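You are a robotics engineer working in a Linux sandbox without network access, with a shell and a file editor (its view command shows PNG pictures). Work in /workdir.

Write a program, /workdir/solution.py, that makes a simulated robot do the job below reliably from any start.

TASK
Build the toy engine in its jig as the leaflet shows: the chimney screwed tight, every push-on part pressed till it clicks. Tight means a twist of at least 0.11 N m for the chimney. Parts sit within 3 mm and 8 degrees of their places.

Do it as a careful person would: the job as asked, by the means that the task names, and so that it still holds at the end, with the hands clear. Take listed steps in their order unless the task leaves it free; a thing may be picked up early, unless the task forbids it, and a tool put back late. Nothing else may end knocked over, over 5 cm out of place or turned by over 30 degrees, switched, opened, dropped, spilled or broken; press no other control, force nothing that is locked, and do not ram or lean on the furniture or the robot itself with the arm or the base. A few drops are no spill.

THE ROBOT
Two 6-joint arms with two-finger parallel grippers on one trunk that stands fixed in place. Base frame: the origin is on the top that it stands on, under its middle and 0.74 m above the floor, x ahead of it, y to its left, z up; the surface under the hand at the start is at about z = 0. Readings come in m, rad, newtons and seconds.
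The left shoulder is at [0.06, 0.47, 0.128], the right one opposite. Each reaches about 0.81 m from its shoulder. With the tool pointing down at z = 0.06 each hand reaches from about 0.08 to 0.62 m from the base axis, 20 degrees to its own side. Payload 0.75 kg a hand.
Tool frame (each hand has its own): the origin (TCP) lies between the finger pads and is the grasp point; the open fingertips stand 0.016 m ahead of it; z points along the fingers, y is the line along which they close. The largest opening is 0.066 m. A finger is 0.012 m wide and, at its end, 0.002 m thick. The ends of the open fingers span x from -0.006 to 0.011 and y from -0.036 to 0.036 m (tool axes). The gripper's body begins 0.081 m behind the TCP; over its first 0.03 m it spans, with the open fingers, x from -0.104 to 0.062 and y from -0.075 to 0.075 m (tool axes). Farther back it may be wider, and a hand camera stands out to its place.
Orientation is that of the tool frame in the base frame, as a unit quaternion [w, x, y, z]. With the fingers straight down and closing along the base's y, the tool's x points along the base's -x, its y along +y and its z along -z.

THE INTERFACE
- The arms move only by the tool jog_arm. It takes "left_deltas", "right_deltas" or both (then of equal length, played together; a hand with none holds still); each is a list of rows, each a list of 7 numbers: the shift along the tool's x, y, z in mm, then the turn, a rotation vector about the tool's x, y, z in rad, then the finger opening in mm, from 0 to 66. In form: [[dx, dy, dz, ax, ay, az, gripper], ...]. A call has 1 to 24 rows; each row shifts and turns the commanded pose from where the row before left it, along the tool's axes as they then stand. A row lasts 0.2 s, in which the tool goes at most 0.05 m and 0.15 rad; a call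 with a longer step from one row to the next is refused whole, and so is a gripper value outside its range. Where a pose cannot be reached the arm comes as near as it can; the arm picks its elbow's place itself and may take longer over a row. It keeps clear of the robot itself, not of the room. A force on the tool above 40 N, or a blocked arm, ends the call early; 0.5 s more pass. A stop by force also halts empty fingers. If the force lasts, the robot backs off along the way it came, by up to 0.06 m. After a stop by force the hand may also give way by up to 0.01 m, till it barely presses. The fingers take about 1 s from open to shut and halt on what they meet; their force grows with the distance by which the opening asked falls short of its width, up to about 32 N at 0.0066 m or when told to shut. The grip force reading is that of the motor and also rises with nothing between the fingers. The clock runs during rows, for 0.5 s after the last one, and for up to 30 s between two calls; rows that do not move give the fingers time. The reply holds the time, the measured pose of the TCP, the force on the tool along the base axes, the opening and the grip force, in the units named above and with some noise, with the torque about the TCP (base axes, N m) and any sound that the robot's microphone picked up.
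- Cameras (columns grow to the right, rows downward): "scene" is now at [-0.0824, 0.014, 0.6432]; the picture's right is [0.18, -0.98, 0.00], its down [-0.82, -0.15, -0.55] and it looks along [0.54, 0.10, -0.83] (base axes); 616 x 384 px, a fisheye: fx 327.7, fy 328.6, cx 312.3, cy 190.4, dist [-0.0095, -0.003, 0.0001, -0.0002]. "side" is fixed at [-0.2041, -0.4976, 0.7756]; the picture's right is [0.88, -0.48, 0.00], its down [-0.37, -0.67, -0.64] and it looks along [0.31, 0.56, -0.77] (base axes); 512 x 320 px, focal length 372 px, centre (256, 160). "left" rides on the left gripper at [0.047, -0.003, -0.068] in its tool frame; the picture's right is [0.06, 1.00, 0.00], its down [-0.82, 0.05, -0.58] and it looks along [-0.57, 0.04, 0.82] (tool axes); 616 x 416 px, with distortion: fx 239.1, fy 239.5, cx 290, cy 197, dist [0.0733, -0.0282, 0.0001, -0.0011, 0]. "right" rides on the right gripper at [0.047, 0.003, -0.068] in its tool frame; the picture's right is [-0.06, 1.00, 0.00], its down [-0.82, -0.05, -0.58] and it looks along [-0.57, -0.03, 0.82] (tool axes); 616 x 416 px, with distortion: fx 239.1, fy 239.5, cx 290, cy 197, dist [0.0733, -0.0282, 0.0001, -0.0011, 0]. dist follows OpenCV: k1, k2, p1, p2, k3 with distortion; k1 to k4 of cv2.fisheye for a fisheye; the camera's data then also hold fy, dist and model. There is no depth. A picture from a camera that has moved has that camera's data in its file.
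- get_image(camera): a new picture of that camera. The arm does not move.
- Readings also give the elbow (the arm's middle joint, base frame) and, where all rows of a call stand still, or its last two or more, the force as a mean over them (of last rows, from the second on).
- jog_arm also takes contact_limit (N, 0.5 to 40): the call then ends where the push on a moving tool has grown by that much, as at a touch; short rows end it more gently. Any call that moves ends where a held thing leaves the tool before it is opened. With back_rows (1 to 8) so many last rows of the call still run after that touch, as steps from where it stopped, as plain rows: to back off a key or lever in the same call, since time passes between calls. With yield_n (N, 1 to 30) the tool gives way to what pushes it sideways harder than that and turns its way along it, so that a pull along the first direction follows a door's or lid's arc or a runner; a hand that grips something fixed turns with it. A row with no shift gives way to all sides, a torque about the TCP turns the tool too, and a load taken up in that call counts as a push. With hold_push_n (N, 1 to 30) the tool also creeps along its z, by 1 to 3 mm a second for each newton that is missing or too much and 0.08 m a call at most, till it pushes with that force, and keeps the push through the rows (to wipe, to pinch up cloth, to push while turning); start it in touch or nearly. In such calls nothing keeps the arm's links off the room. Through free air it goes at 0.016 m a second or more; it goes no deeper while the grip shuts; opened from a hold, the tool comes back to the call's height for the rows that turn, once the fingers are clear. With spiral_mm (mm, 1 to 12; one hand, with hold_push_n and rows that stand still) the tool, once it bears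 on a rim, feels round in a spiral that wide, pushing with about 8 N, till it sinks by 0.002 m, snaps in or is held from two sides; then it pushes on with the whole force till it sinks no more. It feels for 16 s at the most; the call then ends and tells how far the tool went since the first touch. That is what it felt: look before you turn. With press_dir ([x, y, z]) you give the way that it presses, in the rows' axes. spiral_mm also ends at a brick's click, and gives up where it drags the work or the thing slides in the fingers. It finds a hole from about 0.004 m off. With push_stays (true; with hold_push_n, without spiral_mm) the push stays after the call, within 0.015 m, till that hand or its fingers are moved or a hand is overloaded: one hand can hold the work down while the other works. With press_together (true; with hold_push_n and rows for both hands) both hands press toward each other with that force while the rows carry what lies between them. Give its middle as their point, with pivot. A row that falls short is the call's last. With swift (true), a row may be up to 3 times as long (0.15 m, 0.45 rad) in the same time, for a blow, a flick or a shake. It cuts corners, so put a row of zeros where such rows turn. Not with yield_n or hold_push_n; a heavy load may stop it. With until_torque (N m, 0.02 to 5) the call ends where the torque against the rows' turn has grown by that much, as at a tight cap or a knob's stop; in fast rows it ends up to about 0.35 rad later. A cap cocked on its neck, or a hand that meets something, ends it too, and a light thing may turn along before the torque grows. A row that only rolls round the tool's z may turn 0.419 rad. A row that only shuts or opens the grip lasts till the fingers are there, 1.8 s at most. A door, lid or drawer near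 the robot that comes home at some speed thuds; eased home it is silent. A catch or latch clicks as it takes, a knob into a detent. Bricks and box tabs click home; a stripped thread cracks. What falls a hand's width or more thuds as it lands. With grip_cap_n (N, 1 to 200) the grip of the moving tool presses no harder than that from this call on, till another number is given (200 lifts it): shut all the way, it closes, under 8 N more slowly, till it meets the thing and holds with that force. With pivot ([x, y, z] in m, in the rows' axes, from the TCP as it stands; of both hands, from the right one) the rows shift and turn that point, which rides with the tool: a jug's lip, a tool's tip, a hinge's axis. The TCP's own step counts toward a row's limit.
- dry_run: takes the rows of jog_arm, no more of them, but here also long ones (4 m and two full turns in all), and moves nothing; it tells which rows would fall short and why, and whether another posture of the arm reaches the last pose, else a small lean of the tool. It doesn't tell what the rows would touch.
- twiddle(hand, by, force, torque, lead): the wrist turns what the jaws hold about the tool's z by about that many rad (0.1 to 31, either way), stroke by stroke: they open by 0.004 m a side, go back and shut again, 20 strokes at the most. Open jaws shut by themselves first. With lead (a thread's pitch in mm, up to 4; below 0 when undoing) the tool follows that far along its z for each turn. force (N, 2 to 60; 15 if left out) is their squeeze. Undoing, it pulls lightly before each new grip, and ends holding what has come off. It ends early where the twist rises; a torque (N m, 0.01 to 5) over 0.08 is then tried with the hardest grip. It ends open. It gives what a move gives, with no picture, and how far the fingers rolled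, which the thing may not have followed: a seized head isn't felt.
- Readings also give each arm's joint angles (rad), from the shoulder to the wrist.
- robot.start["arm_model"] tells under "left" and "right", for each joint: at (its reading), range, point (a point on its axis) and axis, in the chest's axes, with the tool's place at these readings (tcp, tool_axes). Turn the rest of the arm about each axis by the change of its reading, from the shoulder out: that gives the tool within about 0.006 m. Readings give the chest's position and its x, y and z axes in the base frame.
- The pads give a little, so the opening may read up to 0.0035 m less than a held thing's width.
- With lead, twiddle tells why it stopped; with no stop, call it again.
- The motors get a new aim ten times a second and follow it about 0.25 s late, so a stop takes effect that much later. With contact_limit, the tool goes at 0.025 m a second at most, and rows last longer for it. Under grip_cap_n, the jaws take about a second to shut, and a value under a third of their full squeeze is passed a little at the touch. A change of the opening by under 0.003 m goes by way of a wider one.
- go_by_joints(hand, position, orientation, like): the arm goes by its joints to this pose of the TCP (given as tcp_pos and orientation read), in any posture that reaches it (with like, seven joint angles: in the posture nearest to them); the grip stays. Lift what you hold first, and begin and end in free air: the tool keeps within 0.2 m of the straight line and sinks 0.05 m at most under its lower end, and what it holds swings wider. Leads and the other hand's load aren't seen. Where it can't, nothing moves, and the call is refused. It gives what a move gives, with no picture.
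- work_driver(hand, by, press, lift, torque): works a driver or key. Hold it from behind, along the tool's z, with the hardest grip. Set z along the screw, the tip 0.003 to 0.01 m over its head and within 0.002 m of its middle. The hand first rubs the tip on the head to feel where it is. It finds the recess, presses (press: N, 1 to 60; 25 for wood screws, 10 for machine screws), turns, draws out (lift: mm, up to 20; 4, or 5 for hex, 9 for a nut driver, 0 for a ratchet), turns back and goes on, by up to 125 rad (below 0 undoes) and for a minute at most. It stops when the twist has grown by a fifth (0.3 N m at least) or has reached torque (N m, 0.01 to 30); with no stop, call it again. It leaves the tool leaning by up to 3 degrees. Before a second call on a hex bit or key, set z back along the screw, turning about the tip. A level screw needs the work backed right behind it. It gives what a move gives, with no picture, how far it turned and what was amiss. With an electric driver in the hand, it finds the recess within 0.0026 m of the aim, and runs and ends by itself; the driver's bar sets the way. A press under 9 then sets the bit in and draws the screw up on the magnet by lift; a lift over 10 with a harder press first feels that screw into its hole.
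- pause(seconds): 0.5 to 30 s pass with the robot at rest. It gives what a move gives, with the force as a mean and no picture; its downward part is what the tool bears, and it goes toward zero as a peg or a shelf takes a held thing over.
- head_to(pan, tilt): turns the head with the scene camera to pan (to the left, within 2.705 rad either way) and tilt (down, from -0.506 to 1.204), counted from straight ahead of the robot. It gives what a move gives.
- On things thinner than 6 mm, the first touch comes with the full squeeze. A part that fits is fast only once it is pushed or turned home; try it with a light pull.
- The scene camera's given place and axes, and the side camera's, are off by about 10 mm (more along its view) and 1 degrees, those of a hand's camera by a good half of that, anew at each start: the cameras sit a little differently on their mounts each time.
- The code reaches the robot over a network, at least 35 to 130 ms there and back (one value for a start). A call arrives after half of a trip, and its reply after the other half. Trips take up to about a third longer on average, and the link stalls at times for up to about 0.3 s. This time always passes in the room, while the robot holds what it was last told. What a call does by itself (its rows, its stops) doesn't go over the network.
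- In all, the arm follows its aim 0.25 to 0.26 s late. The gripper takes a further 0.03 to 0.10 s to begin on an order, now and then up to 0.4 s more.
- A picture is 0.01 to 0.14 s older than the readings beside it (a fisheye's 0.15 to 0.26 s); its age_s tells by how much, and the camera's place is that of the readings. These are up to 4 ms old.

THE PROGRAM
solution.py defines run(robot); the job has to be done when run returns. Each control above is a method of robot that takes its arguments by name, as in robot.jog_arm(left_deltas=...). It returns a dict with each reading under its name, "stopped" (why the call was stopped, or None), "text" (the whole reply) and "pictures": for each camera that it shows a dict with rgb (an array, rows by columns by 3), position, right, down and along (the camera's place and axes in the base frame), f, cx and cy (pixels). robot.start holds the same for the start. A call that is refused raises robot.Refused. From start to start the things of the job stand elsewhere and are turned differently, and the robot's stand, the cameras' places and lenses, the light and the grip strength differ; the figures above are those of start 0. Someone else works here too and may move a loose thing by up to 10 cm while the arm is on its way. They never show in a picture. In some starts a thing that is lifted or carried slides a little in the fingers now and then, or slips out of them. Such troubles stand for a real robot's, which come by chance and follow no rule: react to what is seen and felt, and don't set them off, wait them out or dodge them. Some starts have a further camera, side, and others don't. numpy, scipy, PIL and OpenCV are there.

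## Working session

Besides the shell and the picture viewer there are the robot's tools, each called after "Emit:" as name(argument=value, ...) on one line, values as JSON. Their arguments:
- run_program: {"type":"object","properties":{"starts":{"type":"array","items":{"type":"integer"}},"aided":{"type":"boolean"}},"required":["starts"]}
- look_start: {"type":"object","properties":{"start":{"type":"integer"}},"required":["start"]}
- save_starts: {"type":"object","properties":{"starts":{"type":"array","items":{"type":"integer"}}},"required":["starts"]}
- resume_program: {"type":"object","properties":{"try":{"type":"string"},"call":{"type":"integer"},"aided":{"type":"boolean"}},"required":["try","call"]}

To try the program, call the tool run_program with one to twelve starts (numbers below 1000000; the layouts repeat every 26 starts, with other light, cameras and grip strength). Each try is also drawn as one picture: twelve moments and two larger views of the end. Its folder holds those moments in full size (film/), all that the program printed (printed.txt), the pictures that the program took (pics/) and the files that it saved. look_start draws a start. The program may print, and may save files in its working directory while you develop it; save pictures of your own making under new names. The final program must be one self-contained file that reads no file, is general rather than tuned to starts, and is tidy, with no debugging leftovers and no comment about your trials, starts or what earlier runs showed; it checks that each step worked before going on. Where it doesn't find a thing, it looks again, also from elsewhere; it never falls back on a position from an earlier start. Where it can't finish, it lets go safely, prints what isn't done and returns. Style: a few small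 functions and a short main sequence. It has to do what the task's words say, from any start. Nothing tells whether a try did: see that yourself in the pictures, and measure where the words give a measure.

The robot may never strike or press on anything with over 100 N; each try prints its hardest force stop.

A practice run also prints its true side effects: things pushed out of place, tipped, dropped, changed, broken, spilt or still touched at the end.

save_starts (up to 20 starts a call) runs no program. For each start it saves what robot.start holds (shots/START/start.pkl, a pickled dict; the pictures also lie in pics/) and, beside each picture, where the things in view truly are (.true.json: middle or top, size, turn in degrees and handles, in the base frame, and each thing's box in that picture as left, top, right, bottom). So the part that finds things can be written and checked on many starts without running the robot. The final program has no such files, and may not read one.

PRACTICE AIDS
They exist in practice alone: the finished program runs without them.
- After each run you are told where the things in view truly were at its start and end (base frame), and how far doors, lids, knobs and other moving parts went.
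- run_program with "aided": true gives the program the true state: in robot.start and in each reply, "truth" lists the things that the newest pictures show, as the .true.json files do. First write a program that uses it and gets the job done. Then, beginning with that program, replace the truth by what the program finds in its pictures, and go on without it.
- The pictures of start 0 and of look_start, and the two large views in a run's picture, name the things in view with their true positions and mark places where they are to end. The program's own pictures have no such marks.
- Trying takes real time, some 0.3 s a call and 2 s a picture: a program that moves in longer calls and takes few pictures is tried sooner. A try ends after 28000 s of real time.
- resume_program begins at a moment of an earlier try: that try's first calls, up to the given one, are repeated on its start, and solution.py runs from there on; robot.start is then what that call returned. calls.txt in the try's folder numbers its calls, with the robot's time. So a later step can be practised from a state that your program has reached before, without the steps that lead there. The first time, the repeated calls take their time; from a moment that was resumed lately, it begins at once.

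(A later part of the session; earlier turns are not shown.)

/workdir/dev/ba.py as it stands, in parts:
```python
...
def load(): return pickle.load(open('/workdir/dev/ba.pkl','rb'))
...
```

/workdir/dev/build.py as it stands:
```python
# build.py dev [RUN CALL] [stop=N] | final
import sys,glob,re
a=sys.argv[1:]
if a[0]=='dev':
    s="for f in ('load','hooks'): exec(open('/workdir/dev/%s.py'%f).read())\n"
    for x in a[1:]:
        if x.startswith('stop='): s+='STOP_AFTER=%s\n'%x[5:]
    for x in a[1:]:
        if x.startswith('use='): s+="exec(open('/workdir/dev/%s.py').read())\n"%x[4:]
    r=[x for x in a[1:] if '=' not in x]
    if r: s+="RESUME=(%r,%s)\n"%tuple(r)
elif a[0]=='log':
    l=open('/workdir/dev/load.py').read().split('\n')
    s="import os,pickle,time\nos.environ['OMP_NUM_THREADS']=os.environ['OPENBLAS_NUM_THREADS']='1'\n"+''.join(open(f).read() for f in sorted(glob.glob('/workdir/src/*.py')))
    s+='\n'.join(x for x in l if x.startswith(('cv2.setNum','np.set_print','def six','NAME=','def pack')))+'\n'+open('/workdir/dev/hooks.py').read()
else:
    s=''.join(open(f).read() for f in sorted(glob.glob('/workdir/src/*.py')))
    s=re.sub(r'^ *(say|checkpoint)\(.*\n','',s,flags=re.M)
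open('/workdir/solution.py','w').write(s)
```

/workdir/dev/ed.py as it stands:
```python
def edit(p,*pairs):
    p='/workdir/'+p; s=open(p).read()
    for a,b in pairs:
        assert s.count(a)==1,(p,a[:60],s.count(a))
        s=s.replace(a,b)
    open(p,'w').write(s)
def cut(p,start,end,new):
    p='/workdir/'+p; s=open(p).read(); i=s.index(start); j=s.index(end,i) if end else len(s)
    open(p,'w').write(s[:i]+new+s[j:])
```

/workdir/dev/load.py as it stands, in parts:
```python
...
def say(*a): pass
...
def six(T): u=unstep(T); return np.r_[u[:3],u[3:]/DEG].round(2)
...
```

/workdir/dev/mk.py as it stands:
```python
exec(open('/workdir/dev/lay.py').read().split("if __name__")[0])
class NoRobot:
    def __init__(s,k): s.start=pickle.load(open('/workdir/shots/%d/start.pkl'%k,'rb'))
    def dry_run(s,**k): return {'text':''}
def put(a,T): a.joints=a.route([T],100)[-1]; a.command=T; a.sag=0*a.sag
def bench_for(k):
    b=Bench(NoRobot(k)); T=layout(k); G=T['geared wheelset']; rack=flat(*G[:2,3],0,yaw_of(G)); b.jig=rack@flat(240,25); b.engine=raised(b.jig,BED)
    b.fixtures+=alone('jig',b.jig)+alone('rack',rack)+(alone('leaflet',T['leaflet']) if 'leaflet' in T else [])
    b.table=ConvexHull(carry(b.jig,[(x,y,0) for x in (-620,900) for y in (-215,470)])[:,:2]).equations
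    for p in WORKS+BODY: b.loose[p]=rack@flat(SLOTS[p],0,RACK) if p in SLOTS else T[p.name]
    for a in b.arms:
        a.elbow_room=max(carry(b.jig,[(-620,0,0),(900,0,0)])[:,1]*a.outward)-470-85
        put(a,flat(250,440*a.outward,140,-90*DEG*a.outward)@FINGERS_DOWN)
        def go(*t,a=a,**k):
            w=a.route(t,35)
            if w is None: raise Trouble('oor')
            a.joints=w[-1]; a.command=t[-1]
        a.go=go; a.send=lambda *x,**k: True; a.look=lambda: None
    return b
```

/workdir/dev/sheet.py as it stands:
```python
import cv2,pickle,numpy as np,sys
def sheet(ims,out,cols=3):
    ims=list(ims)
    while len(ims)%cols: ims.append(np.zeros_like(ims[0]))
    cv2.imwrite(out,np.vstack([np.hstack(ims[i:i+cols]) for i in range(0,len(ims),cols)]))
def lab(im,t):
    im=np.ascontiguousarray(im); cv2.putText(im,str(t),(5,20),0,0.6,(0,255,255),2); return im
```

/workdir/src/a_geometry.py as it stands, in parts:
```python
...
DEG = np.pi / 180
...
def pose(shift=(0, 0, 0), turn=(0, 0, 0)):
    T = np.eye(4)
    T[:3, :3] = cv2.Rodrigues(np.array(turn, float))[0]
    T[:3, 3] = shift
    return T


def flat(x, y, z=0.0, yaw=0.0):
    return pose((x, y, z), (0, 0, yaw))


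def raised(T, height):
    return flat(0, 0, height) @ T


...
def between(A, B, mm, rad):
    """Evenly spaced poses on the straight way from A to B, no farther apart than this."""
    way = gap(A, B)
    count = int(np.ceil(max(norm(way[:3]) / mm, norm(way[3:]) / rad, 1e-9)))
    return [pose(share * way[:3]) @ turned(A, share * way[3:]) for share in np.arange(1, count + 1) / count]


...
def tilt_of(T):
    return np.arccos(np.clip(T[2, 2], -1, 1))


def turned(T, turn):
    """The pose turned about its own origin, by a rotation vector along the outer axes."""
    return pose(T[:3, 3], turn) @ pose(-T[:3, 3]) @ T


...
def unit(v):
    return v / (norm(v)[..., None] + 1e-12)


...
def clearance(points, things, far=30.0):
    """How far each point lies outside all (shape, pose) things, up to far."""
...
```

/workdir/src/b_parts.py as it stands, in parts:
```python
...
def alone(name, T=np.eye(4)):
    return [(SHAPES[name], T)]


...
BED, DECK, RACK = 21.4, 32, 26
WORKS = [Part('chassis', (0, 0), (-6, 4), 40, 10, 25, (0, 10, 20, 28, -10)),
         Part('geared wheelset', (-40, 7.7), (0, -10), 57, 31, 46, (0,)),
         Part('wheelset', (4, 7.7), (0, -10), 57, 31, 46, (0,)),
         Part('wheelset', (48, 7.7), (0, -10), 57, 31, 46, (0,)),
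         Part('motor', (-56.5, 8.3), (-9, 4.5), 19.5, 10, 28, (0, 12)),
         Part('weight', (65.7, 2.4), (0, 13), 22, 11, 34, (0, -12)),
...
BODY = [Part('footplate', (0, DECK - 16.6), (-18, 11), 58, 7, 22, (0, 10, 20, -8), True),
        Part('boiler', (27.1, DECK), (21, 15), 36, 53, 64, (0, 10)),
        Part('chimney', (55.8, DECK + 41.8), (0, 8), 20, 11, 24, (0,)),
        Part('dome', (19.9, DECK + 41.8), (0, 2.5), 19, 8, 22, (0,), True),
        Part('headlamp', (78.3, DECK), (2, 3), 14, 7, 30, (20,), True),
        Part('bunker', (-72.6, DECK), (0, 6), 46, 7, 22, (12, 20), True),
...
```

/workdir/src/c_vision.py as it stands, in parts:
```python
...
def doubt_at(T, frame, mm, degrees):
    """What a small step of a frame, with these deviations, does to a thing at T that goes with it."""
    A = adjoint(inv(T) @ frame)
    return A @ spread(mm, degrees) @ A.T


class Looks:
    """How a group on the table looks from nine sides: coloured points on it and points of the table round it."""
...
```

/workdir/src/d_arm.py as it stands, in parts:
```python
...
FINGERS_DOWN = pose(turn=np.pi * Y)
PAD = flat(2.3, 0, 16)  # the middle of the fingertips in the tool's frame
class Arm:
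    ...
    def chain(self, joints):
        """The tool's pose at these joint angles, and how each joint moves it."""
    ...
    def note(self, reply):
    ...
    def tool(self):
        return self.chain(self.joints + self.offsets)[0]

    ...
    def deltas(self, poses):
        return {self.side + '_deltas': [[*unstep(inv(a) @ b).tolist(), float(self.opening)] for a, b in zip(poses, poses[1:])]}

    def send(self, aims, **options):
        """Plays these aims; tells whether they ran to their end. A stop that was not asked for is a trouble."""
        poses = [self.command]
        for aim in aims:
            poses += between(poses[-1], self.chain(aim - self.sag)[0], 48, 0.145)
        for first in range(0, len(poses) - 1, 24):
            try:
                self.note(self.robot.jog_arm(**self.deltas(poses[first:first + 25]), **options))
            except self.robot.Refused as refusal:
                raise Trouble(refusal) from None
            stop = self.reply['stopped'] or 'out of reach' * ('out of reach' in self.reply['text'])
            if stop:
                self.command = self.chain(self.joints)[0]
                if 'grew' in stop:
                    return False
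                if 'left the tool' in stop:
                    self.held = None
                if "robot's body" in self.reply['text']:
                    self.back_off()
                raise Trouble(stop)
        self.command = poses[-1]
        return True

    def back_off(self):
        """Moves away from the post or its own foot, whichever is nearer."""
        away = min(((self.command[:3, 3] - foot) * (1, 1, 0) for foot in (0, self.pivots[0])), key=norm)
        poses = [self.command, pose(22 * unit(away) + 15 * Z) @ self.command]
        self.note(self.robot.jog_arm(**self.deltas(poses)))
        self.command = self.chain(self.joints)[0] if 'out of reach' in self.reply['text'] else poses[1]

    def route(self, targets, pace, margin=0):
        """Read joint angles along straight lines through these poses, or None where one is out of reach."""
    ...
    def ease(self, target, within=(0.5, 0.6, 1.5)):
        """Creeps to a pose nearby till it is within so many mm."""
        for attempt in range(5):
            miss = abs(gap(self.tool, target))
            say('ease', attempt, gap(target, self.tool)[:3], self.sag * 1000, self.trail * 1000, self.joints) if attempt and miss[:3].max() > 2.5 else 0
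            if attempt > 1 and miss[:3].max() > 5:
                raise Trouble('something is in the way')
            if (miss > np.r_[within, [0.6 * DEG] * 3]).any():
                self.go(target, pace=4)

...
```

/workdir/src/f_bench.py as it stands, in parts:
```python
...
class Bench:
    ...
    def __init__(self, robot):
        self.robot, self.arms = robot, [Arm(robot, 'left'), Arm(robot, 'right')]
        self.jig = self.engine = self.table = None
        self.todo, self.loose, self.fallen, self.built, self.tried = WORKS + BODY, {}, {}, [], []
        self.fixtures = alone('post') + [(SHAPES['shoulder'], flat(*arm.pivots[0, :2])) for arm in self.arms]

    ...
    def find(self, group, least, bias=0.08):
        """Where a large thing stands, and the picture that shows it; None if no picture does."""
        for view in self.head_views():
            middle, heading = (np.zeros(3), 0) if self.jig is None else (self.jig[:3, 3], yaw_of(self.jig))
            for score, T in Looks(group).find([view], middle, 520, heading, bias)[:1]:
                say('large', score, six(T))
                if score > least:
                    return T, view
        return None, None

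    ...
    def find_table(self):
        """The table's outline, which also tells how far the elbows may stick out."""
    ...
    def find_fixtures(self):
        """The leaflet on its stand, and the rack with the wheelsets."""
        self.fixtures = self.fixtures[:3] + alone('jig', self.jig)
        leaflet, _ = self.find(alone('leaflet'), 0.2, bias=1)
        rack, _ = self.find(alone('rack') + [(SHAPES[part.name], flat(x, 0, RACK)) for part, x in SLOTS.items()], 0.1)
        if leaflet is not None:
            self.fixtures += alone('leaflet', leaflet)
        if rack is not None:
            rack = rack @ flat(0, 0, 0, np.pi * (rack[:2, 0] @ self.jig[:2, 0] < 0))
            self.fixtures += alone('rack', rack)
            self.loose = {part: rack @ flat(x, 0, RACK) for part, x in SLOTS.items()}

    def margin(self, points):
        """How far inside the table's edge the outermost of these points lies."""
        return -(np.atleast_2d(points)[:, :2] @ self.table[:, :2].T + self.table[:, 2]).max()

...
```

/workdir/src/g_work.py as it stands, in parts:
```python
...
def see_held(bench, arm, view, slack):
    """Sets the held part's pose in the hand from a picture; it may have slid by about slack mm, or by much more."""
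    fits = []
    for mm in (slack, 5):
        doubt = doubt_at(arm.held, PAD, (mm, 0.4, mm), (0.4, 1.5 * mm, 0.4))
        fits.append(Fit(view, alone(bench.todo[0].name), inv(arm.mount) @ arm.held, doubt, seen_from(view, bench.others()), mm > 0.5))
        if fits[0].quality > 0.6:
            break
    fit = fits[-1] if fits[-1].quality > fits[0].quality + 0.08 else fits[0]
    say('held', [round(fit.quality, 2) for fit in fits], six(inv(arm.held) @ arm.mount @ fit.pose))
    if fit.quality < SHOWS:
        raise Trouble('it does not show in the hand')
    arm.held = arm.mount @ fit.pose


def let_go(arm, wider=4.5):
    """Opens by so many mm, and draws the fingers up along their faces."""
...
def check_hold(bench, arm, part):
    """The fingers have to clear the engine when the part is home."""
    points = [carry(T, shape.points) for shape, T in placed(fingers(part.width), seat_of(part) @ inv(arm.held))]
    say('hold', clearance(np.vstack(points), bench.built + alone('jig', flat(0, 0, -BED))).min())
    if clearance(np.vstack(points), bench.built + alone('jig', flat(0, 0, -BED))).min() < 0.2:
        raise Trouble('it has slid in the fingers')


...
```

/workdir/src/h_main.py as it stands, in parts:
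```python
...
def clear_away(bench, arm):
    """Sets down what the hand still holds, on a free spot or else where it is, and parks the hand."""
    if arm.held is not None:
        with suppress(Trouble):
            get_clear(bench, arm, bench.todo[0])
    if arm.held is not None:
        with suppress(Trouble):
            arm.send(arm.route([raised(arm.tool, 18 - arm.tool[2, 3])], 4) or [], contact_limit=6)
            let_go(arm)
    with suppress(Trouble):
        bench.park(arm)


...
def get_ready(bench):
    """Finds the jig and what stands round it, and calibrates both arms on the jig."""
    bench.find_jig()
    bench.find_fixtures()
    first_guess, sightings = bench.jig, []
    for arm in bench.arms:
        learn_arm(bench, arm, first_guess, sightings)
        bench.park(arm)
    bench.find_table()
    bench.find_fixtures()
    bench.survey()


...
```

View /workdir/runs/047_start146/film.png

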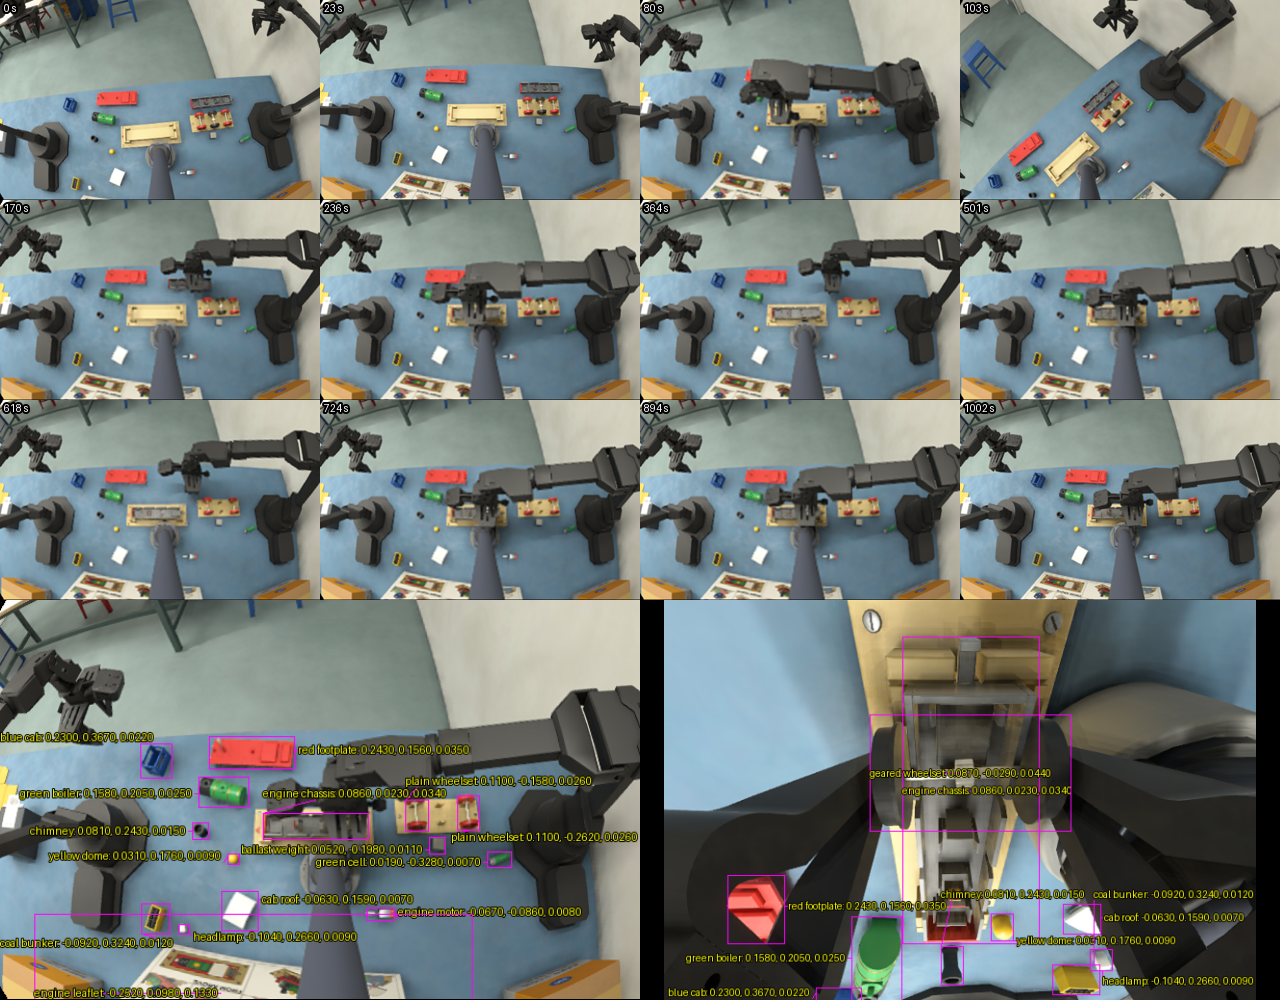

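```bash
cd /workdir && grep -v " ease \| held \| engine " runs/047_start146/log.txt | cut -c1-330 | tail -32; grep -B12 -A3 "TROUBLE" runs/047_start131/log.txt | tail -22 | cut -c1-200
```

```text
[649] relaxed [-22.21 0.23 17.03 0.47 1.77 1.39]
[656] hold 7.98
[657] entry [-1.09 0.52 31.66 0.26 0.07 0.11]
[658] down 28.5 [-0.88 -0.59 29.49 -0.06 0.06 0.04]
[659] down 26 [-2.69 -0.1 26.28 -0.05 0.22 -0.02]
[660] down 19 [-3.07 0.1 20.9 -0.12 -0.02 0.08]
[661] down 12 [-3.23 0.01 14.92 -0.1 -0.51 0.11]
[662] down 5 [-3.2 -0.78 12.25 -0.25 -0.84 0.13]
[663] push 4 [-3.15 -0.95 11.58 -0.23 -1.65 -0.02] [1.43, 20.71, 1.45]
[664] push 8 [-3.17 -0.9 11.63 -0.28 -2.7 0. ] [1.34, 23.19, 4.38]
[665] push 12 [-3.31 -0.97 11.76 -0.34 -3.43 0.01] [2.0, 25.71, 6.26]
[666] push 16 [-3.45 -0.93 12. -0.47 -4.25 -0.13] [1.73, 28.69, 6.82]
[667] push 20 [-3.6 -0.9 12.82 -0.45 -4.9 -0.12] [1.79, 31.11, 7.33]
[669] relaxed [-6.28 -0.62 14.76 -0.32 -4.5 0.02]
[676] hold 7.98
[681] entry [ 0.67 0.17 30.12 -0.11 0.08 -0. ]
[682] down 28.5 [ 1.82 0.19 31.35 -0.17 -0.49 0. ]
[683] down 26 [-1.62 0.27 26.23 -0.18 -0.01 0.02]
[684] down 19 [-3.1 0.57 20.83 -0.16 -0.17 0.05]
[685] down 12 [-1.66 0.59 16.25 -0.15 -0.5 0.06]
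[686]  >> jog_arm ["right hand out of reach, approached as far as the arm can: row 4 (row 4: the arm would meet the robot's body; short by 0.003 m and 0.0 rad "]
[687] TROUBLE geared wheelset out of reach [ 85.41 -15.22 49.48 128.3 -123.99 0.1 ] 55.4
[688]  >> jog_arm ["right hand out of reach, approached as far as the arm can: row 2 (row 2: the arm would meet the robot's body; short by 0.028 m and 0.017 rad "]
[689] TROUBLE geared wheelset out of reach [ 85.39 -14.16 45.86 -129.6 124.6 3.21] 55.6
[690]  >> jog_arm ["right hand out of reach, approached as far as the arm can: row 2 (row 2: the arm would meet the robot's body; short by 0.015 m and 0.017 rad ", 'stopped in row 3 (right hand : the force on the tool passed its limit at 45 N (the readings are from after the stop ; the commanded pose is now the measured one']
[692]  >> jog_arm ["stopped in row 1 (right hand : the force on the tool changed by as much as was asked; the commanded pose now lies on the row's line, as far along as the tool got"]
[693]  >> dry_run ["right hand would fall short: row 1 (row 1: the arm would meet the robot's body; short by 0.064 m and 0.07 rad; another posture of the arm reaches the last pose "]
[694]  >> dry_run ["right hand would fall short: row 1 (row 1: the arm would meet the robot's body; short by 0.064 m and 0.07 rad; another posture of the arm reaches the last pose "]
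[695]  >> dry_run ["right hand would fall short: row 1 (row 1: the arm would meet the robot's body; short by 0.021 m and 0.052 rad; another posture of the arm reaches the last pose "]
[696]  >> dry_run ["right hand would fall short: row 1 (row 1: the arm would meet the robot's body; short by 0.064 m and 0.07 rad; another posture of the arm reaches the last pose "]
[698]  >> jog_arm ["right hand out of reach, approached as far as the arm can: row 1 (row 1: the arm would meet the robot's body; short by 0.015 m and 0.017 rad "]
[699] END real 1402 cpu 128 sim 1002 mem 301
[265]  >> jog_arm ['stopped in row 6 (left hand : the held thing left the tool; the commanded pose is now the measured one']
[265] TROUBLE weight stopped in row 6 (left hand : the held thing left the tool; the commanded pose is now the measured one [219.69 244.09 58.86 127.31 126.97 0.44] 0.1
[276] explain 0.31 [( 0.28 ,  [ -0., 0., 0., 0., 0., -89.]  , ( 0.26 ,  [-0., -0., 0., 0., 0., 1.]  , ( 0.09 ,  [ -2., -12., 0., -0., -0., -102.]  ]
[276] FOUND weight 0.28 [219.65 246.5 0. 0. 0. -89.49]
[277] grasp 24.99 True 22 [ 2.3 0. 29. 0. -0. 0. ] [ [254., 269., 75.] ,  [237., 257., 87.] ,  [220., 244., 99.] ,  [220., 244., 99.] ]
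--
[651] CHECKPOINT before bunker real 1779 cpu 143 sim 1034
[652] grasp 24.41 True 46 [ 1.08 0. 22.93 18.82 0. 179.01] [ [161., -65., 129.] ,  [ 244., -158., 110.] ,  [ 326., -251., 91.] ,  [ 326., -251., 91.] ]
[654] explain 0.56 [( 0.59 ,  [ 1., -3., 0., 0., 0., 1.]  , ( 0.1 ,  [-11., -15., 0., 0., 0., -88.]  , ( 0.1 ,  [ 1., -22., 0., 0., 0., 1.]  ]
[654] see bunker 0.84 288 [-0.66 0. -1.32 0.01 0.03 0.01]
[657] see bunker 0.88 288 [-0.14 -0.32 -0.49 0.04 -0.02 0.12]
[661] gripped 44.7 [ 0.83 -0.34 0.31]
[663] held [ 0.8 ] [ 0.01 0.45 0.26 0.07 -0.46 0.12]
[664] way [ [ 332., -237., 95.] ,  [291., -28., 101.] ,  [202., 93., 107.] ,  [202., 93., 107.] ]
[667] held [ 0.84 ] [-0.02 0.01 -3.47 0.01 0.36 -0.02]
[667] engine 0.76 232 [0.22 0.18 0.35] [-0.86 1.06 0.58 0.03 0.02 -0.05]
[670] ease 2 [ 0.02 -0.24 3.49] [ 3.49 17.51 -2.99 -0.77 3.95 -13.84] [1.74 9.33 3.64 2.75 1.25 1.25] [ 1.39 0.67 0.99 0.01 1.25 -0.18]
[671] ease 3 [-0.79 0.61 5.84] [ 2.49 12.89 -6.22 5.01 7.64 -14.96] [ 1.58 10.1 3.1 1.78 1.25 1.25] [ 1.39 0.67 0.98 0.03 1.26 -0.19]
[671] TROUBLE bunker something is in the way [ 160.74 93.88 108.51 -120.94 120.62 14.02] 44.7
[673] held [ 0.83 ] [-0.12 0.03 -0.14 0.02 -0.01 -0.03]
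[674] spot 5.66 [ 162.45 -139.76 -0.05 -0.01 0.05 -89.6 ] True
[676] held [ 0.79 ] [ 0.03 -0.01 -0.01 0.01 -0.03 -0.03]
```

```bash
cd /workdir && grep -h "stopped in" runs/04*/log.txt | sed 's/.*stopped in row [0-9]* //' | cut -c1-110 | sort | uniq -c | sort -rn | head; cat > dev/tb.py <<'E'
exec(open('/workdir/dev/load.py').read())
for f in sorted(glob.glob('/workdir/runs/04[457]*')):
    ck=sorted(glob.glob(f+'/ck_*.pkl'))
    if not ck: continue
    st=pickle.load(open(ck[0],'rb'))[1]; tb=st['table']
    m=lambda p:-(p[:2]@tb[:,:2].T+tb[:,2]).max()
    print(f[-12:],[(n,T[:2,3].round(),round(m(T[:2,3]))) for n,T in st['fixtures'] if n=='leaflet'], round(m(np.array([-252,98]))))
E
python dev/tb.py
```

```text
     13 (right hand : the torque grew by the amount asked; the commanded pose is now the measured one']
      8 (right hand : the force on the tool passed its limit at 40 N (the readings are from after the stop ; the comma
      4 (right hand : the force on the tool passed its limit at 46 N (the readings are from after the stop ; the comma
      4 (right hand : the force on the tool passed its limit at 43 N (the readings are from after the stop ; the comma
      4 (right hand : the force on the tool passed its limit at 41 N (the readings are from after the stop ; the comma
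      2 (right hand : the force on the tool passed its limit at 61 N (the readings are from after the stop ; the comma
      2 (right hand : the force on the tool passed its limit at 50 N (the readings are from after the stop ; the comma
      2 (right hand : the force on the tool changed by as much as was asked; the commanded pose now lies on the row's 
      2 (left hand : the held thing left the tool; the commanded pose is now the measured one']
      1 (right hand : the held thing left the tool; the commanded pose is now the measured one']
044_start118 [('leaflet', array([471., -55.]), 175)] -209
044_start119 [('leaflet', array([454.,  96.]), 117)] -202
044_start121 [('leaflet', array([429., 105.]), 139)] -202
044_start122 [('leaflet', array([449., 115.]), 126)] -202
044_start124 [('leaflet', array([490.,  42.]), 146)] -212
044_start128 [('leaflet', array([420.,  34.]), 105)] -152
045_start130 [('leaflet', array([415.,  95.]), 155)] -202
045_start133 [('leaflet', array([509.,  29.]), 121)] -202
045_start135 [('leaflet', array([507.,  80.]), 79)] -205
045_start151 [('leaflet', array([452., 100.]), 135)] -202
047_start131 [('leaflet', array([461., 138.]), 107)] -202
047_start132 [('leaflet', array([463.,  98.]), 119)] -205
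047_start134 [('leaflet', array([ 495., -110.]), 113)] -202
047_start136 [('leaflet', array([486.,   9.]), 144)] -202
047_start146 [('leaflet', array([390., 366.]), -97)] 5
047_start149 [('leaflet', array([442., -17.]), 193)] -204
```

```bash
cd /workdir && cp -r src dev/src_old6 && python - <<'E'
exec(open('dev/ed.py').read())
edit('src/d_arm.py',
("""                if 'grew' in stop:
                    return False
                if 'left the tool' in stop:
                    self.held = None
                if "robot's body" in self.reply['text']:
                    self.back_off()
""","""                if 'asked' in stop:
                    return False
                if 'left the tool' in stop:
                    self.held = None
                if 'out of reach' in self.reply['text']:
                    self.back_off(22 * ("robot's body" in self.reply['text']))
"""),
("""    def back_off(self):
        \"\"\"Moves away from the post or its own foot, whichever is nearer.\"\"\"
        away = min(((self.command[:3, 3] - foot) * (1, 1, 0) for foot in (0, self.pivots[0])), key=norm)
        poses = [self.command, pose(22 * unit(away) + 15 * Z) @ self.command]
        self.note(self.robot.jog_arm(**self.deltas(poses)))
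        self.command = self.chain(self.joints)[0] if 'out of reach' in self.reply['text'] else poses[1]
""","""    def back_off(self, aside=0):
        \"\"\"Rises, straightens the hand, and moves by so many mm away from the post or its own foot, whichever is nearer.\"\"\"
        away = min(((self.command[:3, 3] - foot) * (1, 1, 0) for foot in (0, self.pivots[0])), key=norm)
        T = pose(aside * unit(away) + 15 * Z) @ turned(self.command, 0.4 * np.cross(Z, self.command[:3, 2]))
        self.note(self.robot.jog_arm(**self.deltas([self.command, *between(self.command, T, 10, 0.1)])))
        self.command = self.chain(self.joints)[0] if self.reply['stopped'] or 'out of reach' in self.reply['text'] else T
"""),
("if attempt > 1 and miss[:3].max() > 5:","if attempt > 1 and miss[:3].max() > 7.5:"),
("attempt and miss[:3].max() > 2.5 else 0","attempt > 1 and miss[:3].max() > 4 else 0"),
)
edit('src/g_work.py',
("doubt = doubt_at(arm.held, PAD, (mm, 0.4, mm), (0.4, 1.5 * mm, 0.4))","doubt = doubt_at(arm.held, PAD, (mm, min(mm, 1.2), mm), (0.4, 1.5 * mm, 0.4))"),
("""    say('hold', clearance(np.vstack(points), bench.built + alone('jig', flat(0, 0, -BED))).min())
    if clearance(np.vstack(points), bench.built + alone('jig', flat(0, 0, -BED))).min() < 0.2:
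""","""    say('hold', clearance(np.vstack(points), bench.built + alone('jig', flat(0, 0, -BED))).min())
    if clearance(np.vstack(points), bench.built + alone('jig', flat(0, 0, -BED))).min() < 0.2 and bench.slid.count(part) < 3:
        bench.slid.append(part)
"""))
edit('src/f_bench.py',
("""        self.todo, self.loose, self.fallen, self.built, self.tried = WORKS + BODY, {}, {}, [], []
""","""        self.todo, self.built, self.loose, self.fallen = WORKS + BODY, [], {}, {}
        self.tried, self.slid = [], []  # the grasps that failed, and the parts that slid in the fingers
"""),
("""            for score, T in Looks(group).find([view], middle, 520, heading, bias)[:1]:
                say('large', score, six(T))
                if score > least:
""","""            for score, T in Looks(group).find([view], middle, 520, heading, bias):
                say('large', score, six(T))
                if score > least and (self.table is None or self.margin(T[:3, 3]) > -40):
"""),
("""        self.fixtures = self.fixtures[:3] + alone('jig', self.jig)
""","""        self.find_table()
        self.fixtures = self.fixtures[:3] + alone('jig', self.jig)
"""),
('"""The leaflet on its stand, and the rack with the wheelsets."""','"""The table, the leaflet on its stand, and the rack with the wheelsets."""'))
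edit('src/h_main.py',("    bench.find_table()\n",""),
("""            arm.send(arm.route([raised(arm.tool, 18 - arm.tool[2, 3])], 4) or [], contact_limit=6)
            let_go(arm)
""","""            arm.send(arm.route([raised(arm.tool, 18 - arm.tool[2, 3])], 4) or [], contact_limit=6)
        with suppress(Trouble):
            let_go(arm)
"""))
edit('src/b_parts.py',("(-40, 7.7), (0, -10)","(-40, 7.7), (0, 3)"),("(4, 7.7), (0, -10)","(4, 7.7), (0, 3)"),("(48, 7.7), (0, -10)","(48, 7.7), (0, 3)"))
E
python - <<'E'
exec(open('/workdir/dev/load.py').read())
T=pose(turn=30*DEG*Y)@FINGERS_DOWN
print(tilt_of(T@FINGERS_DOWN)/DEG, tilt_of(turned(T,0.4*np.cross(Z,T[:3,2]))@FINGERS_DOWN)/DEG)
E
cat dev/plan1.py | head -40
```

```text
29.999999999999964 18.54084409738352
exec(open('/workdir/dev/mk.py').read())
see_held=lambda *a: None
LAST=[]
def say(*a): LAST.append(a)
for k in map(int,sys.argv[1].split(',')):
    b=bench_for(k); o=[]; t=time.time()
    for p in list(b.todo):
        idle,a=sorted(b.arms,key=lambda arm:(arm.pivots[0]@b.jig[:3,0])*(1 if p in BODY else -1))
        try:
            for i in range(3):
                g=hover_over(b,a,p); m=LAST[-1][1]; a.go(g.part@g.tool); a.gap=g.width; a.opening=0; a.held=inv(g.tool); del b.loose[p]; a.go(raised(a.tool,30))
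                if m<15: o.append('%s %s%d l%d'%(p.name[:5],'F' if g.final else 'x',m,tilt_of(g.part@g.tool@FINGERS_DOWN)/DEG))
                if g.final: break
                put_aside(b,a,p); o.append('>(%d,%d) %d'%(*b.loose[p][:2,3],LAST[-1][1]))
            b.travel(a,over_seat(b,a,p,p.hover+8,y=42*np.sign(b.jig[:2,1]@b.jig[:2,3]))); a.go(over_seat(b,a,p,0)); let_go(a)
        except Trouble as e: o.append('%s FAIL %s'%(p.name,e)); a.held=None; b.loose.pop(p,0)
        b.built+=alone(p.name,seat_of(p)); b.todo.remove(p)
    print(k,'%ds'%(time.time()-t),'; '.join(o),flush=True)
```

```bash
cd /workdir && python dev/build.py log && timeout 500 python dev/plan1.py 0,16,24
```

```text
0 57s cell F0 l25
16 57s chass F-4 l0; motor x0 l0; >(-64,-160) 7; cell x-5 l30; >(25,-250) 7
24 49s chass F4 l10; cell x-5 l29; >(175,250) 7
```

Emit:
run_program(starts=[146,134,137,138,139,154])

```text
start 146: the program ran to its end; ended at 1140 s after 756 calls; force stops 0; side effects: none; picture: runs/048_start146/film.png
truly, at the start (base frame, m): engine chassis middle [0.189, -0.23, 0.012], turned 90.0 degrees; geared wheelset middle [0.11, -0.21, 0.026], turned 90.0 degrees; plain wheelset middle [0.11, -0.262, 0.026], turned 90.0 degrees; plain wheelset middle [0.11, -0.158, 0.026], turned 90.0 degrees; engine motor middle [-0.067, -0.086, 0.008], turned 87.0 degrees; ballast weight middle [0.052, -0.198, 0.011], turned 82.0 degrees; green boiler middle [0.158, 0.205, 0.025], turned 75.0 degrees; green cell middle [0.019, -0.328, 0.007], turned 106.0 degrees; red footplate middle [0.243, 0.156, 0.035], turned 86.0 degrees; chimney middle [0.081, 0.243, 0.015], turned 100.0 degrees; yellow dome middle [0.031, 0.176, 0.009], turned 66.0 degrees; headlamp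 middle [-0.104, 0.266, 0.009], turned 97.0 degrees; blue cab middle [0.23, 0.367, 0.022], turned 77.0 degrees; cab roof middle [-0.063, 0.159, 0.007], turned 65.0 degrees; coal bunker middle [-0.092, 0.324, 0.012], turned 74.0 degrees
truly, at the end (base frame, m): engine chassis middle [0.085, 0.024, 0.034], turned 90.0 degrees; geared wheelset middle [0.086, -0.009, 0.03], turned 90.0 degrees; plain wheelset middle [0.085, 0.035, 0.03], turned 90.0 degrees; plain wheelset middle [0.084, 0.079, 0.03], turned 90.0 degrees; engine motor middle [0.085, -0.026, 0.038], turned 90.0 degrees; ballast weight middle [0.085, 0.097, 0.036], turned -1.0 degrees; green boiler middle [0.158, 0.205, 0.025], turned 75.0 degrees; green cell middle [0.085, 0.034, 0.04], turned 90.0 degrees; red footplate middle [-0.034, 0.281, 0.035], turned 65.0 degrees; chimney middle [0.081, 0.243, 0.015], turned 100.0 degrees; yellow dome middle [0.031, 0.176, 0.009], turned 66.0 degrees; headlamp middle [-0.104, 0.266, 0.009], turned 97.0 degrees; blue cab middle [0.23, 0.367, 0.022], turned 77.0 degrees; cab roof middle [-0.063, 0.159, 0.007], turned 65.0 degrees; coal bunker middle [-0.092, 0.324, 0.012], turned 74.0 degrees; label feeder middle [0.054, 0.77, 0.038], turned 90.0 degrees
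footplate: out of reach
footplate: out of reach
footplate: out of reach
footplate: out of reach
footplate: out of reach
footplate: out of reach
footplate: out of reach
footplate: out of reach
Stopped: the footplate could not be put on. Not put on: footplate, boiler, chimney, dome, headlamp, bunker, cab, roof

start 134: the program ran to its end; ended at 1404 s after 878 calls; force stops 0; side effects: none; picture: runs/048_start134/film.png
truly, at the start (base frame, m): engine chassis middle [0.06, 0.299, 0.012], turned -100.0 degrees; geared wheelset middle [0.14, 0.26, 0.026], turned -90.0 degrees; plain wheelset middle [0.14, 0.312, 0.026], turned -90.0 degrees; plain wheelset middle [0.14, 0.208, 0.026], turned -90.0 degrees; engine motor middle [0.283, 0.098, 0.008], turned -88.0 degrees; ballast weight middle [0.331, 0.239, 0.011], turned -84.0 degrees; green boiler middle [0.16, -0.206, 0.025], turned -100.0 degrees; green cell middle [0.294, 0.318, 0.007], turned -119.0 degrees; red footplate middle [0.015, -0.203, 0.035], turned -83.0 degrees; chimney middle [0.346, -0.08, 0.015], turned -80.0 degrees; yellow dome middle [0.226, -0.175, 0.009], turned -89.0 degrees; headlamp middle [0.111, -0.165, 0.009], turned -95.0 degrees; blue cab middle [0.14, -0.348, 0.022], turned -113.0 degrees; cab roof middle [0.294, -0.143, 0.007], turned -86.0 degrees; coal bunker middle [0.285, -0.307, 0.012], turned -107.0 degrees; engine leaflet middle [0.498, -0.112, 0.133], turned -98.0 degrees
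truly, at the end (base frame, m): engine chassis middle [0.165, 0.026, 0.034], turned -90.0 degrees; geared wheelset middle [0.166, 0.059, 0.03], turned -90.0 degrees; plain wheelset middle [0.166, 0.015, 0.03], turned -90.0 degrees; plain wheelset middle [0.166, -0.029, 0.03], turned -90.0 degrees; engine motor middle [0.164, 0.075, 0.038], turned -90.0 degrees; ballast weight middle [0.165, -0.047, 0.035], turned -90.0 degrees; green boiler middle [0.165, -0.008, 0.079], turned -91.0 degrees; green cell middle [0.165, 0.016, 0.04], turned -90.0 degrees; red footplate middle [0.165, 0.019, 0.072], turned -90.0 degrees; chimney middle [0.165, -0.037, 0.11], turned -97.0 degrees; yellow dome middle [0.165, -0.001, 0.105], turned -85.0 degrees; headlamp middle [0.165, -0.059, 0.063], turned -90.0 degrees; blue cab middle [0.165, 0.058, 0.076], turned -90.0 degrees; cab roof middle [0.165, 0.058, 0.099], turned -90.0 degrees; coal bunker middle [0.165, 0.092, 0.066], turned -90.0 degrees; small parts carton middle [0.545, 0.48, 0.065], turned -84.0 degrees
chassis: it does not show in the hand
wheelset: it has been moved
The engine is built.

start 137: the program ran to its end; ended at 1204 s after 762 calls; force stops 0; side effects: none; picture: runs/048_start137/film.png
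truly, at the start (base frame, m): engine chassis middle [0.055, 0.147, 0.012], turned -88.0 degrees; geared wheelset middle [0.14, 0.26, 0.026], turned -90.0 degrees; plain wheelset middle [0.14, 0.312, 0.026], turned -90.0 degrees; plain wheelset middle [0.14, 0.208, 0.026], turned -90.0 degrees; engine motor middle [0.314, 0.15, 0.008], turned -74.0 degrees; ballast weight middle [0.289, 0.254, 0.011], turned -102.0 degrees; green boiler middle [0.136, -0.166, 0.025], turned -86.0 degrees; green cell middle [0.162, 0.377, 0.007], turned -76.0 degrees; red footplate middle [0.045, -0.206, 0.035], turned -101.0 degrees; chimney middle [0.342, -0.066, 0.015], turned -87.0 degrees; yellow dome middle [0.249, -0.067, 0.009], turned -59.0 degrees; headlamp middle [0.271, -0.199, 0.009], turned -95.0 degrees; blue cab middle [0.136, -0.333, 0.022], turned -100.0 degrees; cab roof middle [0.288, -0.13, 0.007], turned -92.0 degrees; coal bunker middle [0.366, -0.184, 0.012], turned -111.0 degrees; engine leaflet middle [0.51, 0.079, 0.133], turned -94.0 degrees
truly, at the end (base frame, m): engine chassis middle [0.165, 0.026, 0.034], turned -90.0 degrees; geared wheelset middle [0.165, 0.06, 0.03], turned -90.0 degrees; plain wheelset middle [0.165, 0.015, 0.03], turned -90.0 degrees; plain wheelset middle [0.165, -0.029, 0.03], turned -90.0 degrees; engine motor middle [0.164, 0.075, 0.038], turned -90.0 degrees; ballast weight middle [0.165, -0.047, 0.035], turned -90.0 degrees; green boiler middle [0.165, -0.008, 0.079], turned -90.0 degrees; green cell middle [0.165, 0.016, 0.04], turned -90.0 degrees; red footplate middle [0.165, 0.02, 0.072], turned -90.0 degrees; chimney middle [0.165, -0.036, 0.11], turned -107.0 degrees; yellow dome middle [0.165, -0.001, 0.105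], turned -101.0 degrees; headlamp middle [0.165, -0.059, 0.063], turned -91.0 degrees; blue cab middle [0.165, 0.059, 0.076], turned -90.0 degrees; cab roof middle [0.165, 0.059, 0.099], turned -90.0 degrees; coal bunker middle [0.164, 0.092, 0.066], turned -90.0 degrees; small parts carton middle [0.545, 0.48, 0.065], turned -84.0 degrees
The engine is built.

start 138: the program ran to its end; ended at 1166 s after 734 calls; force stops 0; side effects: none; picture: runs/048_start138/film.png
truly, at the start (base frame, m): engine chassis middle [0.055, 0.251, 0.012], turned -95.0 degrees; geared wheelset middle [0.14, 0.26, 0.026], turned -90.0 degrees; plain wheelset middle [0.14, 0.312, 0.026], turned -90.0 degrees; plain wheelset middle [0.14, 0.208, 0.026], turned -90.0 degrees; engine motor middle [0.294, 0.062, 0.008], turned -85.0 degrees; ballast weight middle [0.302, 0.151, 0.011], turned -79.0 degrees; green boiler middle [0.128, -0.179, 0.025], turned -96.0 degrees; green cell middle [0.204, 0.398, 0.007], turned -117.0 degrees; red footplate middle [0.029, -0.227, 0.035], turned -74.0 degrees; chimney middle [0.299, -0.04, 0.015], turned -112.0 degrees; yellow dome middle [0.185, -0.2, 0.009], turned -96.0 degrees; headlamp middle [0.238, -0.19, 0.009], turned -113.0 degrees; blue cab middle [0.161, -0.285, 0.022], turned -114.0 degrees; cab roof middle [0.287, -0.129, 0.007], turned -57.0 degrees; coal bunker middle [0.406, -0.202, 0.012], turned -109.0 degrees; engine leaflet middle [0.468, 0.07, 0.133], turned -81.0 degrees
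truly, at the end (base frame, m): engine chassis middle [0.165, 0.027, 0.034], turned -90.0 degrees; geared wheelset middle [0.164, 0.06, 0.03], turned -90.0 degrees; plain wheelset middle [0.164, 0.016, 0.03], turned -90.0 degrees; plain wheelset middle [0.164, -0.028, 0.03], turned -90.0 degrees; engine motor middle [0.164, 0.077, 0.038], turned -91.0 degrees; ballast weight middle [0.165, -0.046, 0.035], turned -90.0 degrees; green boiler middle [0.165, -0.007, 0.079], turned -90.0 degrees; green cell middle [0.165, 0.017, 0.04], turned -90.0 degrees; red footplate middle [0.165, 0.021, 0.072], turned -90.0 degrees; chimney middle [0.165, -0.035, 0.11], turned -134.0 degrees; yellow dome middle [0.165, 0.0, 0.105], turned -96.0 degrees; headlamp middle [0.165, -0.058, 0.063], turned -90.0 degrees; blue cab middle [0.165, 0.06, 0.076], turned -90.0 degrees; cab roof middle [0.165, 0.06, 0.099], turned -90.0 degrees; coal bunker middle [0.165, 0.093, 0.066], turned -90.0 degrees; small parts carton middle [0.545, 0.48, 0.065], turned -84.0 degrees
The engine is built.

start 139: the program ran to its end; ended at 1234 s after 798 calls; force stops 0; side effects: none; picture: runs/048_start139/film.png
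truly, at the start (base frame, m): engine chassis middle [-0.004, 0.175, 0.012], turned -91.0 degrees; geared wheelset middle [0.14, 0.26, 0.026], turned -90.0 degrees; plain wheelset middle [0.14, 0.312, 0.026], turned -90.0 degrees; plain wheelset middle [0.14, 0.208, 0.026], turned -90.0 degrees; engine motor middle [0.325, 0.07, 0.008], turned -96.0 degrees; ballast weight middle [0.317, 0.223, 0.011], turned -107.0 degrees; green boiler middle [0.137, -0.174, 0.025], turned -106.0 degrees; green cell middle [0.371, 0.23, 0.007], turned -69.0 degrees; red footplate middle [0.024, -0.175, 0.035], turned -93.0 degrees; chimney middle [0.243, -0.026, 0.015], turned -61.0 degrees; yellow dome middle [0.286, -0.096, 0.009], turned -63.0 degrees; headlamp middle [0.255, -0.255, 0.009], turned -67.0 degrees; blue cab middle [0.164, -0.296, 0.022], turned -121.0 degrees; cab roof middle [0.34, -0.159, 0.007], turned -92.0 degrees; coal bunker middle [0.329, -0.283, 0.012], turned -117.0 degrees; engine leaflet middle [0.509, 0.008, 0.133], turned -93.0 degrees
truly, at the end (base frame, m): engine chassis middle [0.165, 0.026, 0.034], turned -90.0 degrees; geared wheelset middle [0.164, 0.059, 0.03], turned -90.0 degrees; plain wheelset middle [0.164, 0.015, 0.03], turned -90.0 degrees; plain wheelset middle [0.164, -0.029, 0.03], turned -90.0 degrees; engine motor middle [0.164, 0.075, 0.038], turned -91.0 degrees; ballast weight middle [0.164, -0.047, 0.035], turned -90.0 degrees; green boiler middle [0.164, -0.008, 0.079], turned -90.0 degrees; green cell middle [0.165, 0.016, 0.04], turned -90.0 degrees; red footplate middle [0.165, 0.019, 0.072], turned -90.0 degrees; chimney middle [0.165, -0.037, 0.11], turned -141.0 degrees; yellow dome middle [0.164, -0.001, 0.105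], turned -60.0 degrees; headlamp middle [0.165, -0.059, 0.063], turned -89.0 degrees; blue cab middle [0.164, 0.058, 0.076], turned -90.0 degrees; cab roof middle [0.164, 0.058, 0.099], turned -90.0 degrees; coal bunker middle [0.164, 0.092, 0.066], turned -90.0 degrees; small parts carton middle [0.545, 0.48, 0.065], turned -84.0 degrees
The engine is built.

start 154: the program ran to its end; ended at 19 s after 10 calls; force stops 0; side effects: none; picture: runs/048_start154/film.png
truly, at the start (base frame, m): engine chassis middle [0.011, 0.179, 0.012], turned -94.0 degrees; geared wheelset middle [0.09, 0.21, 0.026], turned -90.0 degrees; plain wheelset middle [0.09, 0.262, 0.026], turned -90.0 degrees; plain wheelset middle [0.09, 0.158, 0.026], turned -90.0 degrees; engine motor middle [0.252, 0.009, 0.008], turned -93.0 degrees; ballast weight middle [0.273, 0.162, 0.011], turned -88.0 degrees; green boiler middle [0.017, -0.124, 0.025], turned -79.0 degrees; green cell middle [0.113, 0.334, 0.007], turned -72.0 degrees; red footplate middle [-0.003, -0.288, 0.035], turned -104.0 degrees; chimney middle [0.269, -0.156, 0.015], turned -93.0 degrees; yellow dome middle [0.131, -0.228, 0.009], turned -87.0 degrees; blue cab middle [0.206, -0.377, 0.022], turned -105.0 degrees; cab roof middle [0.265, -0.262, 0.007], turned -65.0 degrees; coal bunker middle [0.279, -0.336, 0.012], turned -127.0 degrees; small parts carton middle [0.495, 0.43, 0.065], turned -84.0 degrees; small parts carton middle [0.505, -0.56, 0.065], turned -93.0 degrees
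truly, at the end (base frame, m): engine chassis middle [0.011, 0.179, 0.012], turned -94.0 degrees; geared wheelset middle [0.09, 0.21, 0.026], turned -90.0 degrees; plain wheelset middle [0.09, 0.262, 0.026], turned -90.0 degrees; plain wheelset middle [0.09, 0.158, 0.026], turned -90.0 degrees; engine motor middle [0.252, 0.009, 0.008], turned -93.0 degrees; ballast weight middle [0.273, 0.162, 0.011], turned -88.0 degrees; green boiler middle [0.017, -0.124, 0.025], turned -79.0 degrees; green cell middle [0.113, 0.334, 0.007], turned -72.0 degrees; red footplate middle [-0.003, -0.288, 0.035], turned -104.0 degrees; chimney middle [0.269, -0.156, 0.015], turned -93.0 degrees; yellow dome middle [0.131, -0.228, 0.009], turned -87.0 degrees; headlamp middle [0.151, -0.285, 0.009], turned -90.0 degrees; blue cab middle [0.206, -0.377, 0.022], turned -105.0 degrees; cab roof middle [0.265, -0.262, 0.007], turned -65.0 degrees; coal bunker middle [0.279, -0.336, 0.012], turned -127.0 degrees; small parts carton middle [0.495, 0.43, 0.065], turned -84.0 degrees
Stopped: the left hand does not see the jig well enough. Not put on: chassis, geared wheelset, wheelset, wheelset, motor, weight, cell, footplate, boiler, chimney, dome, headlamp, bunker, cab, roof
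```

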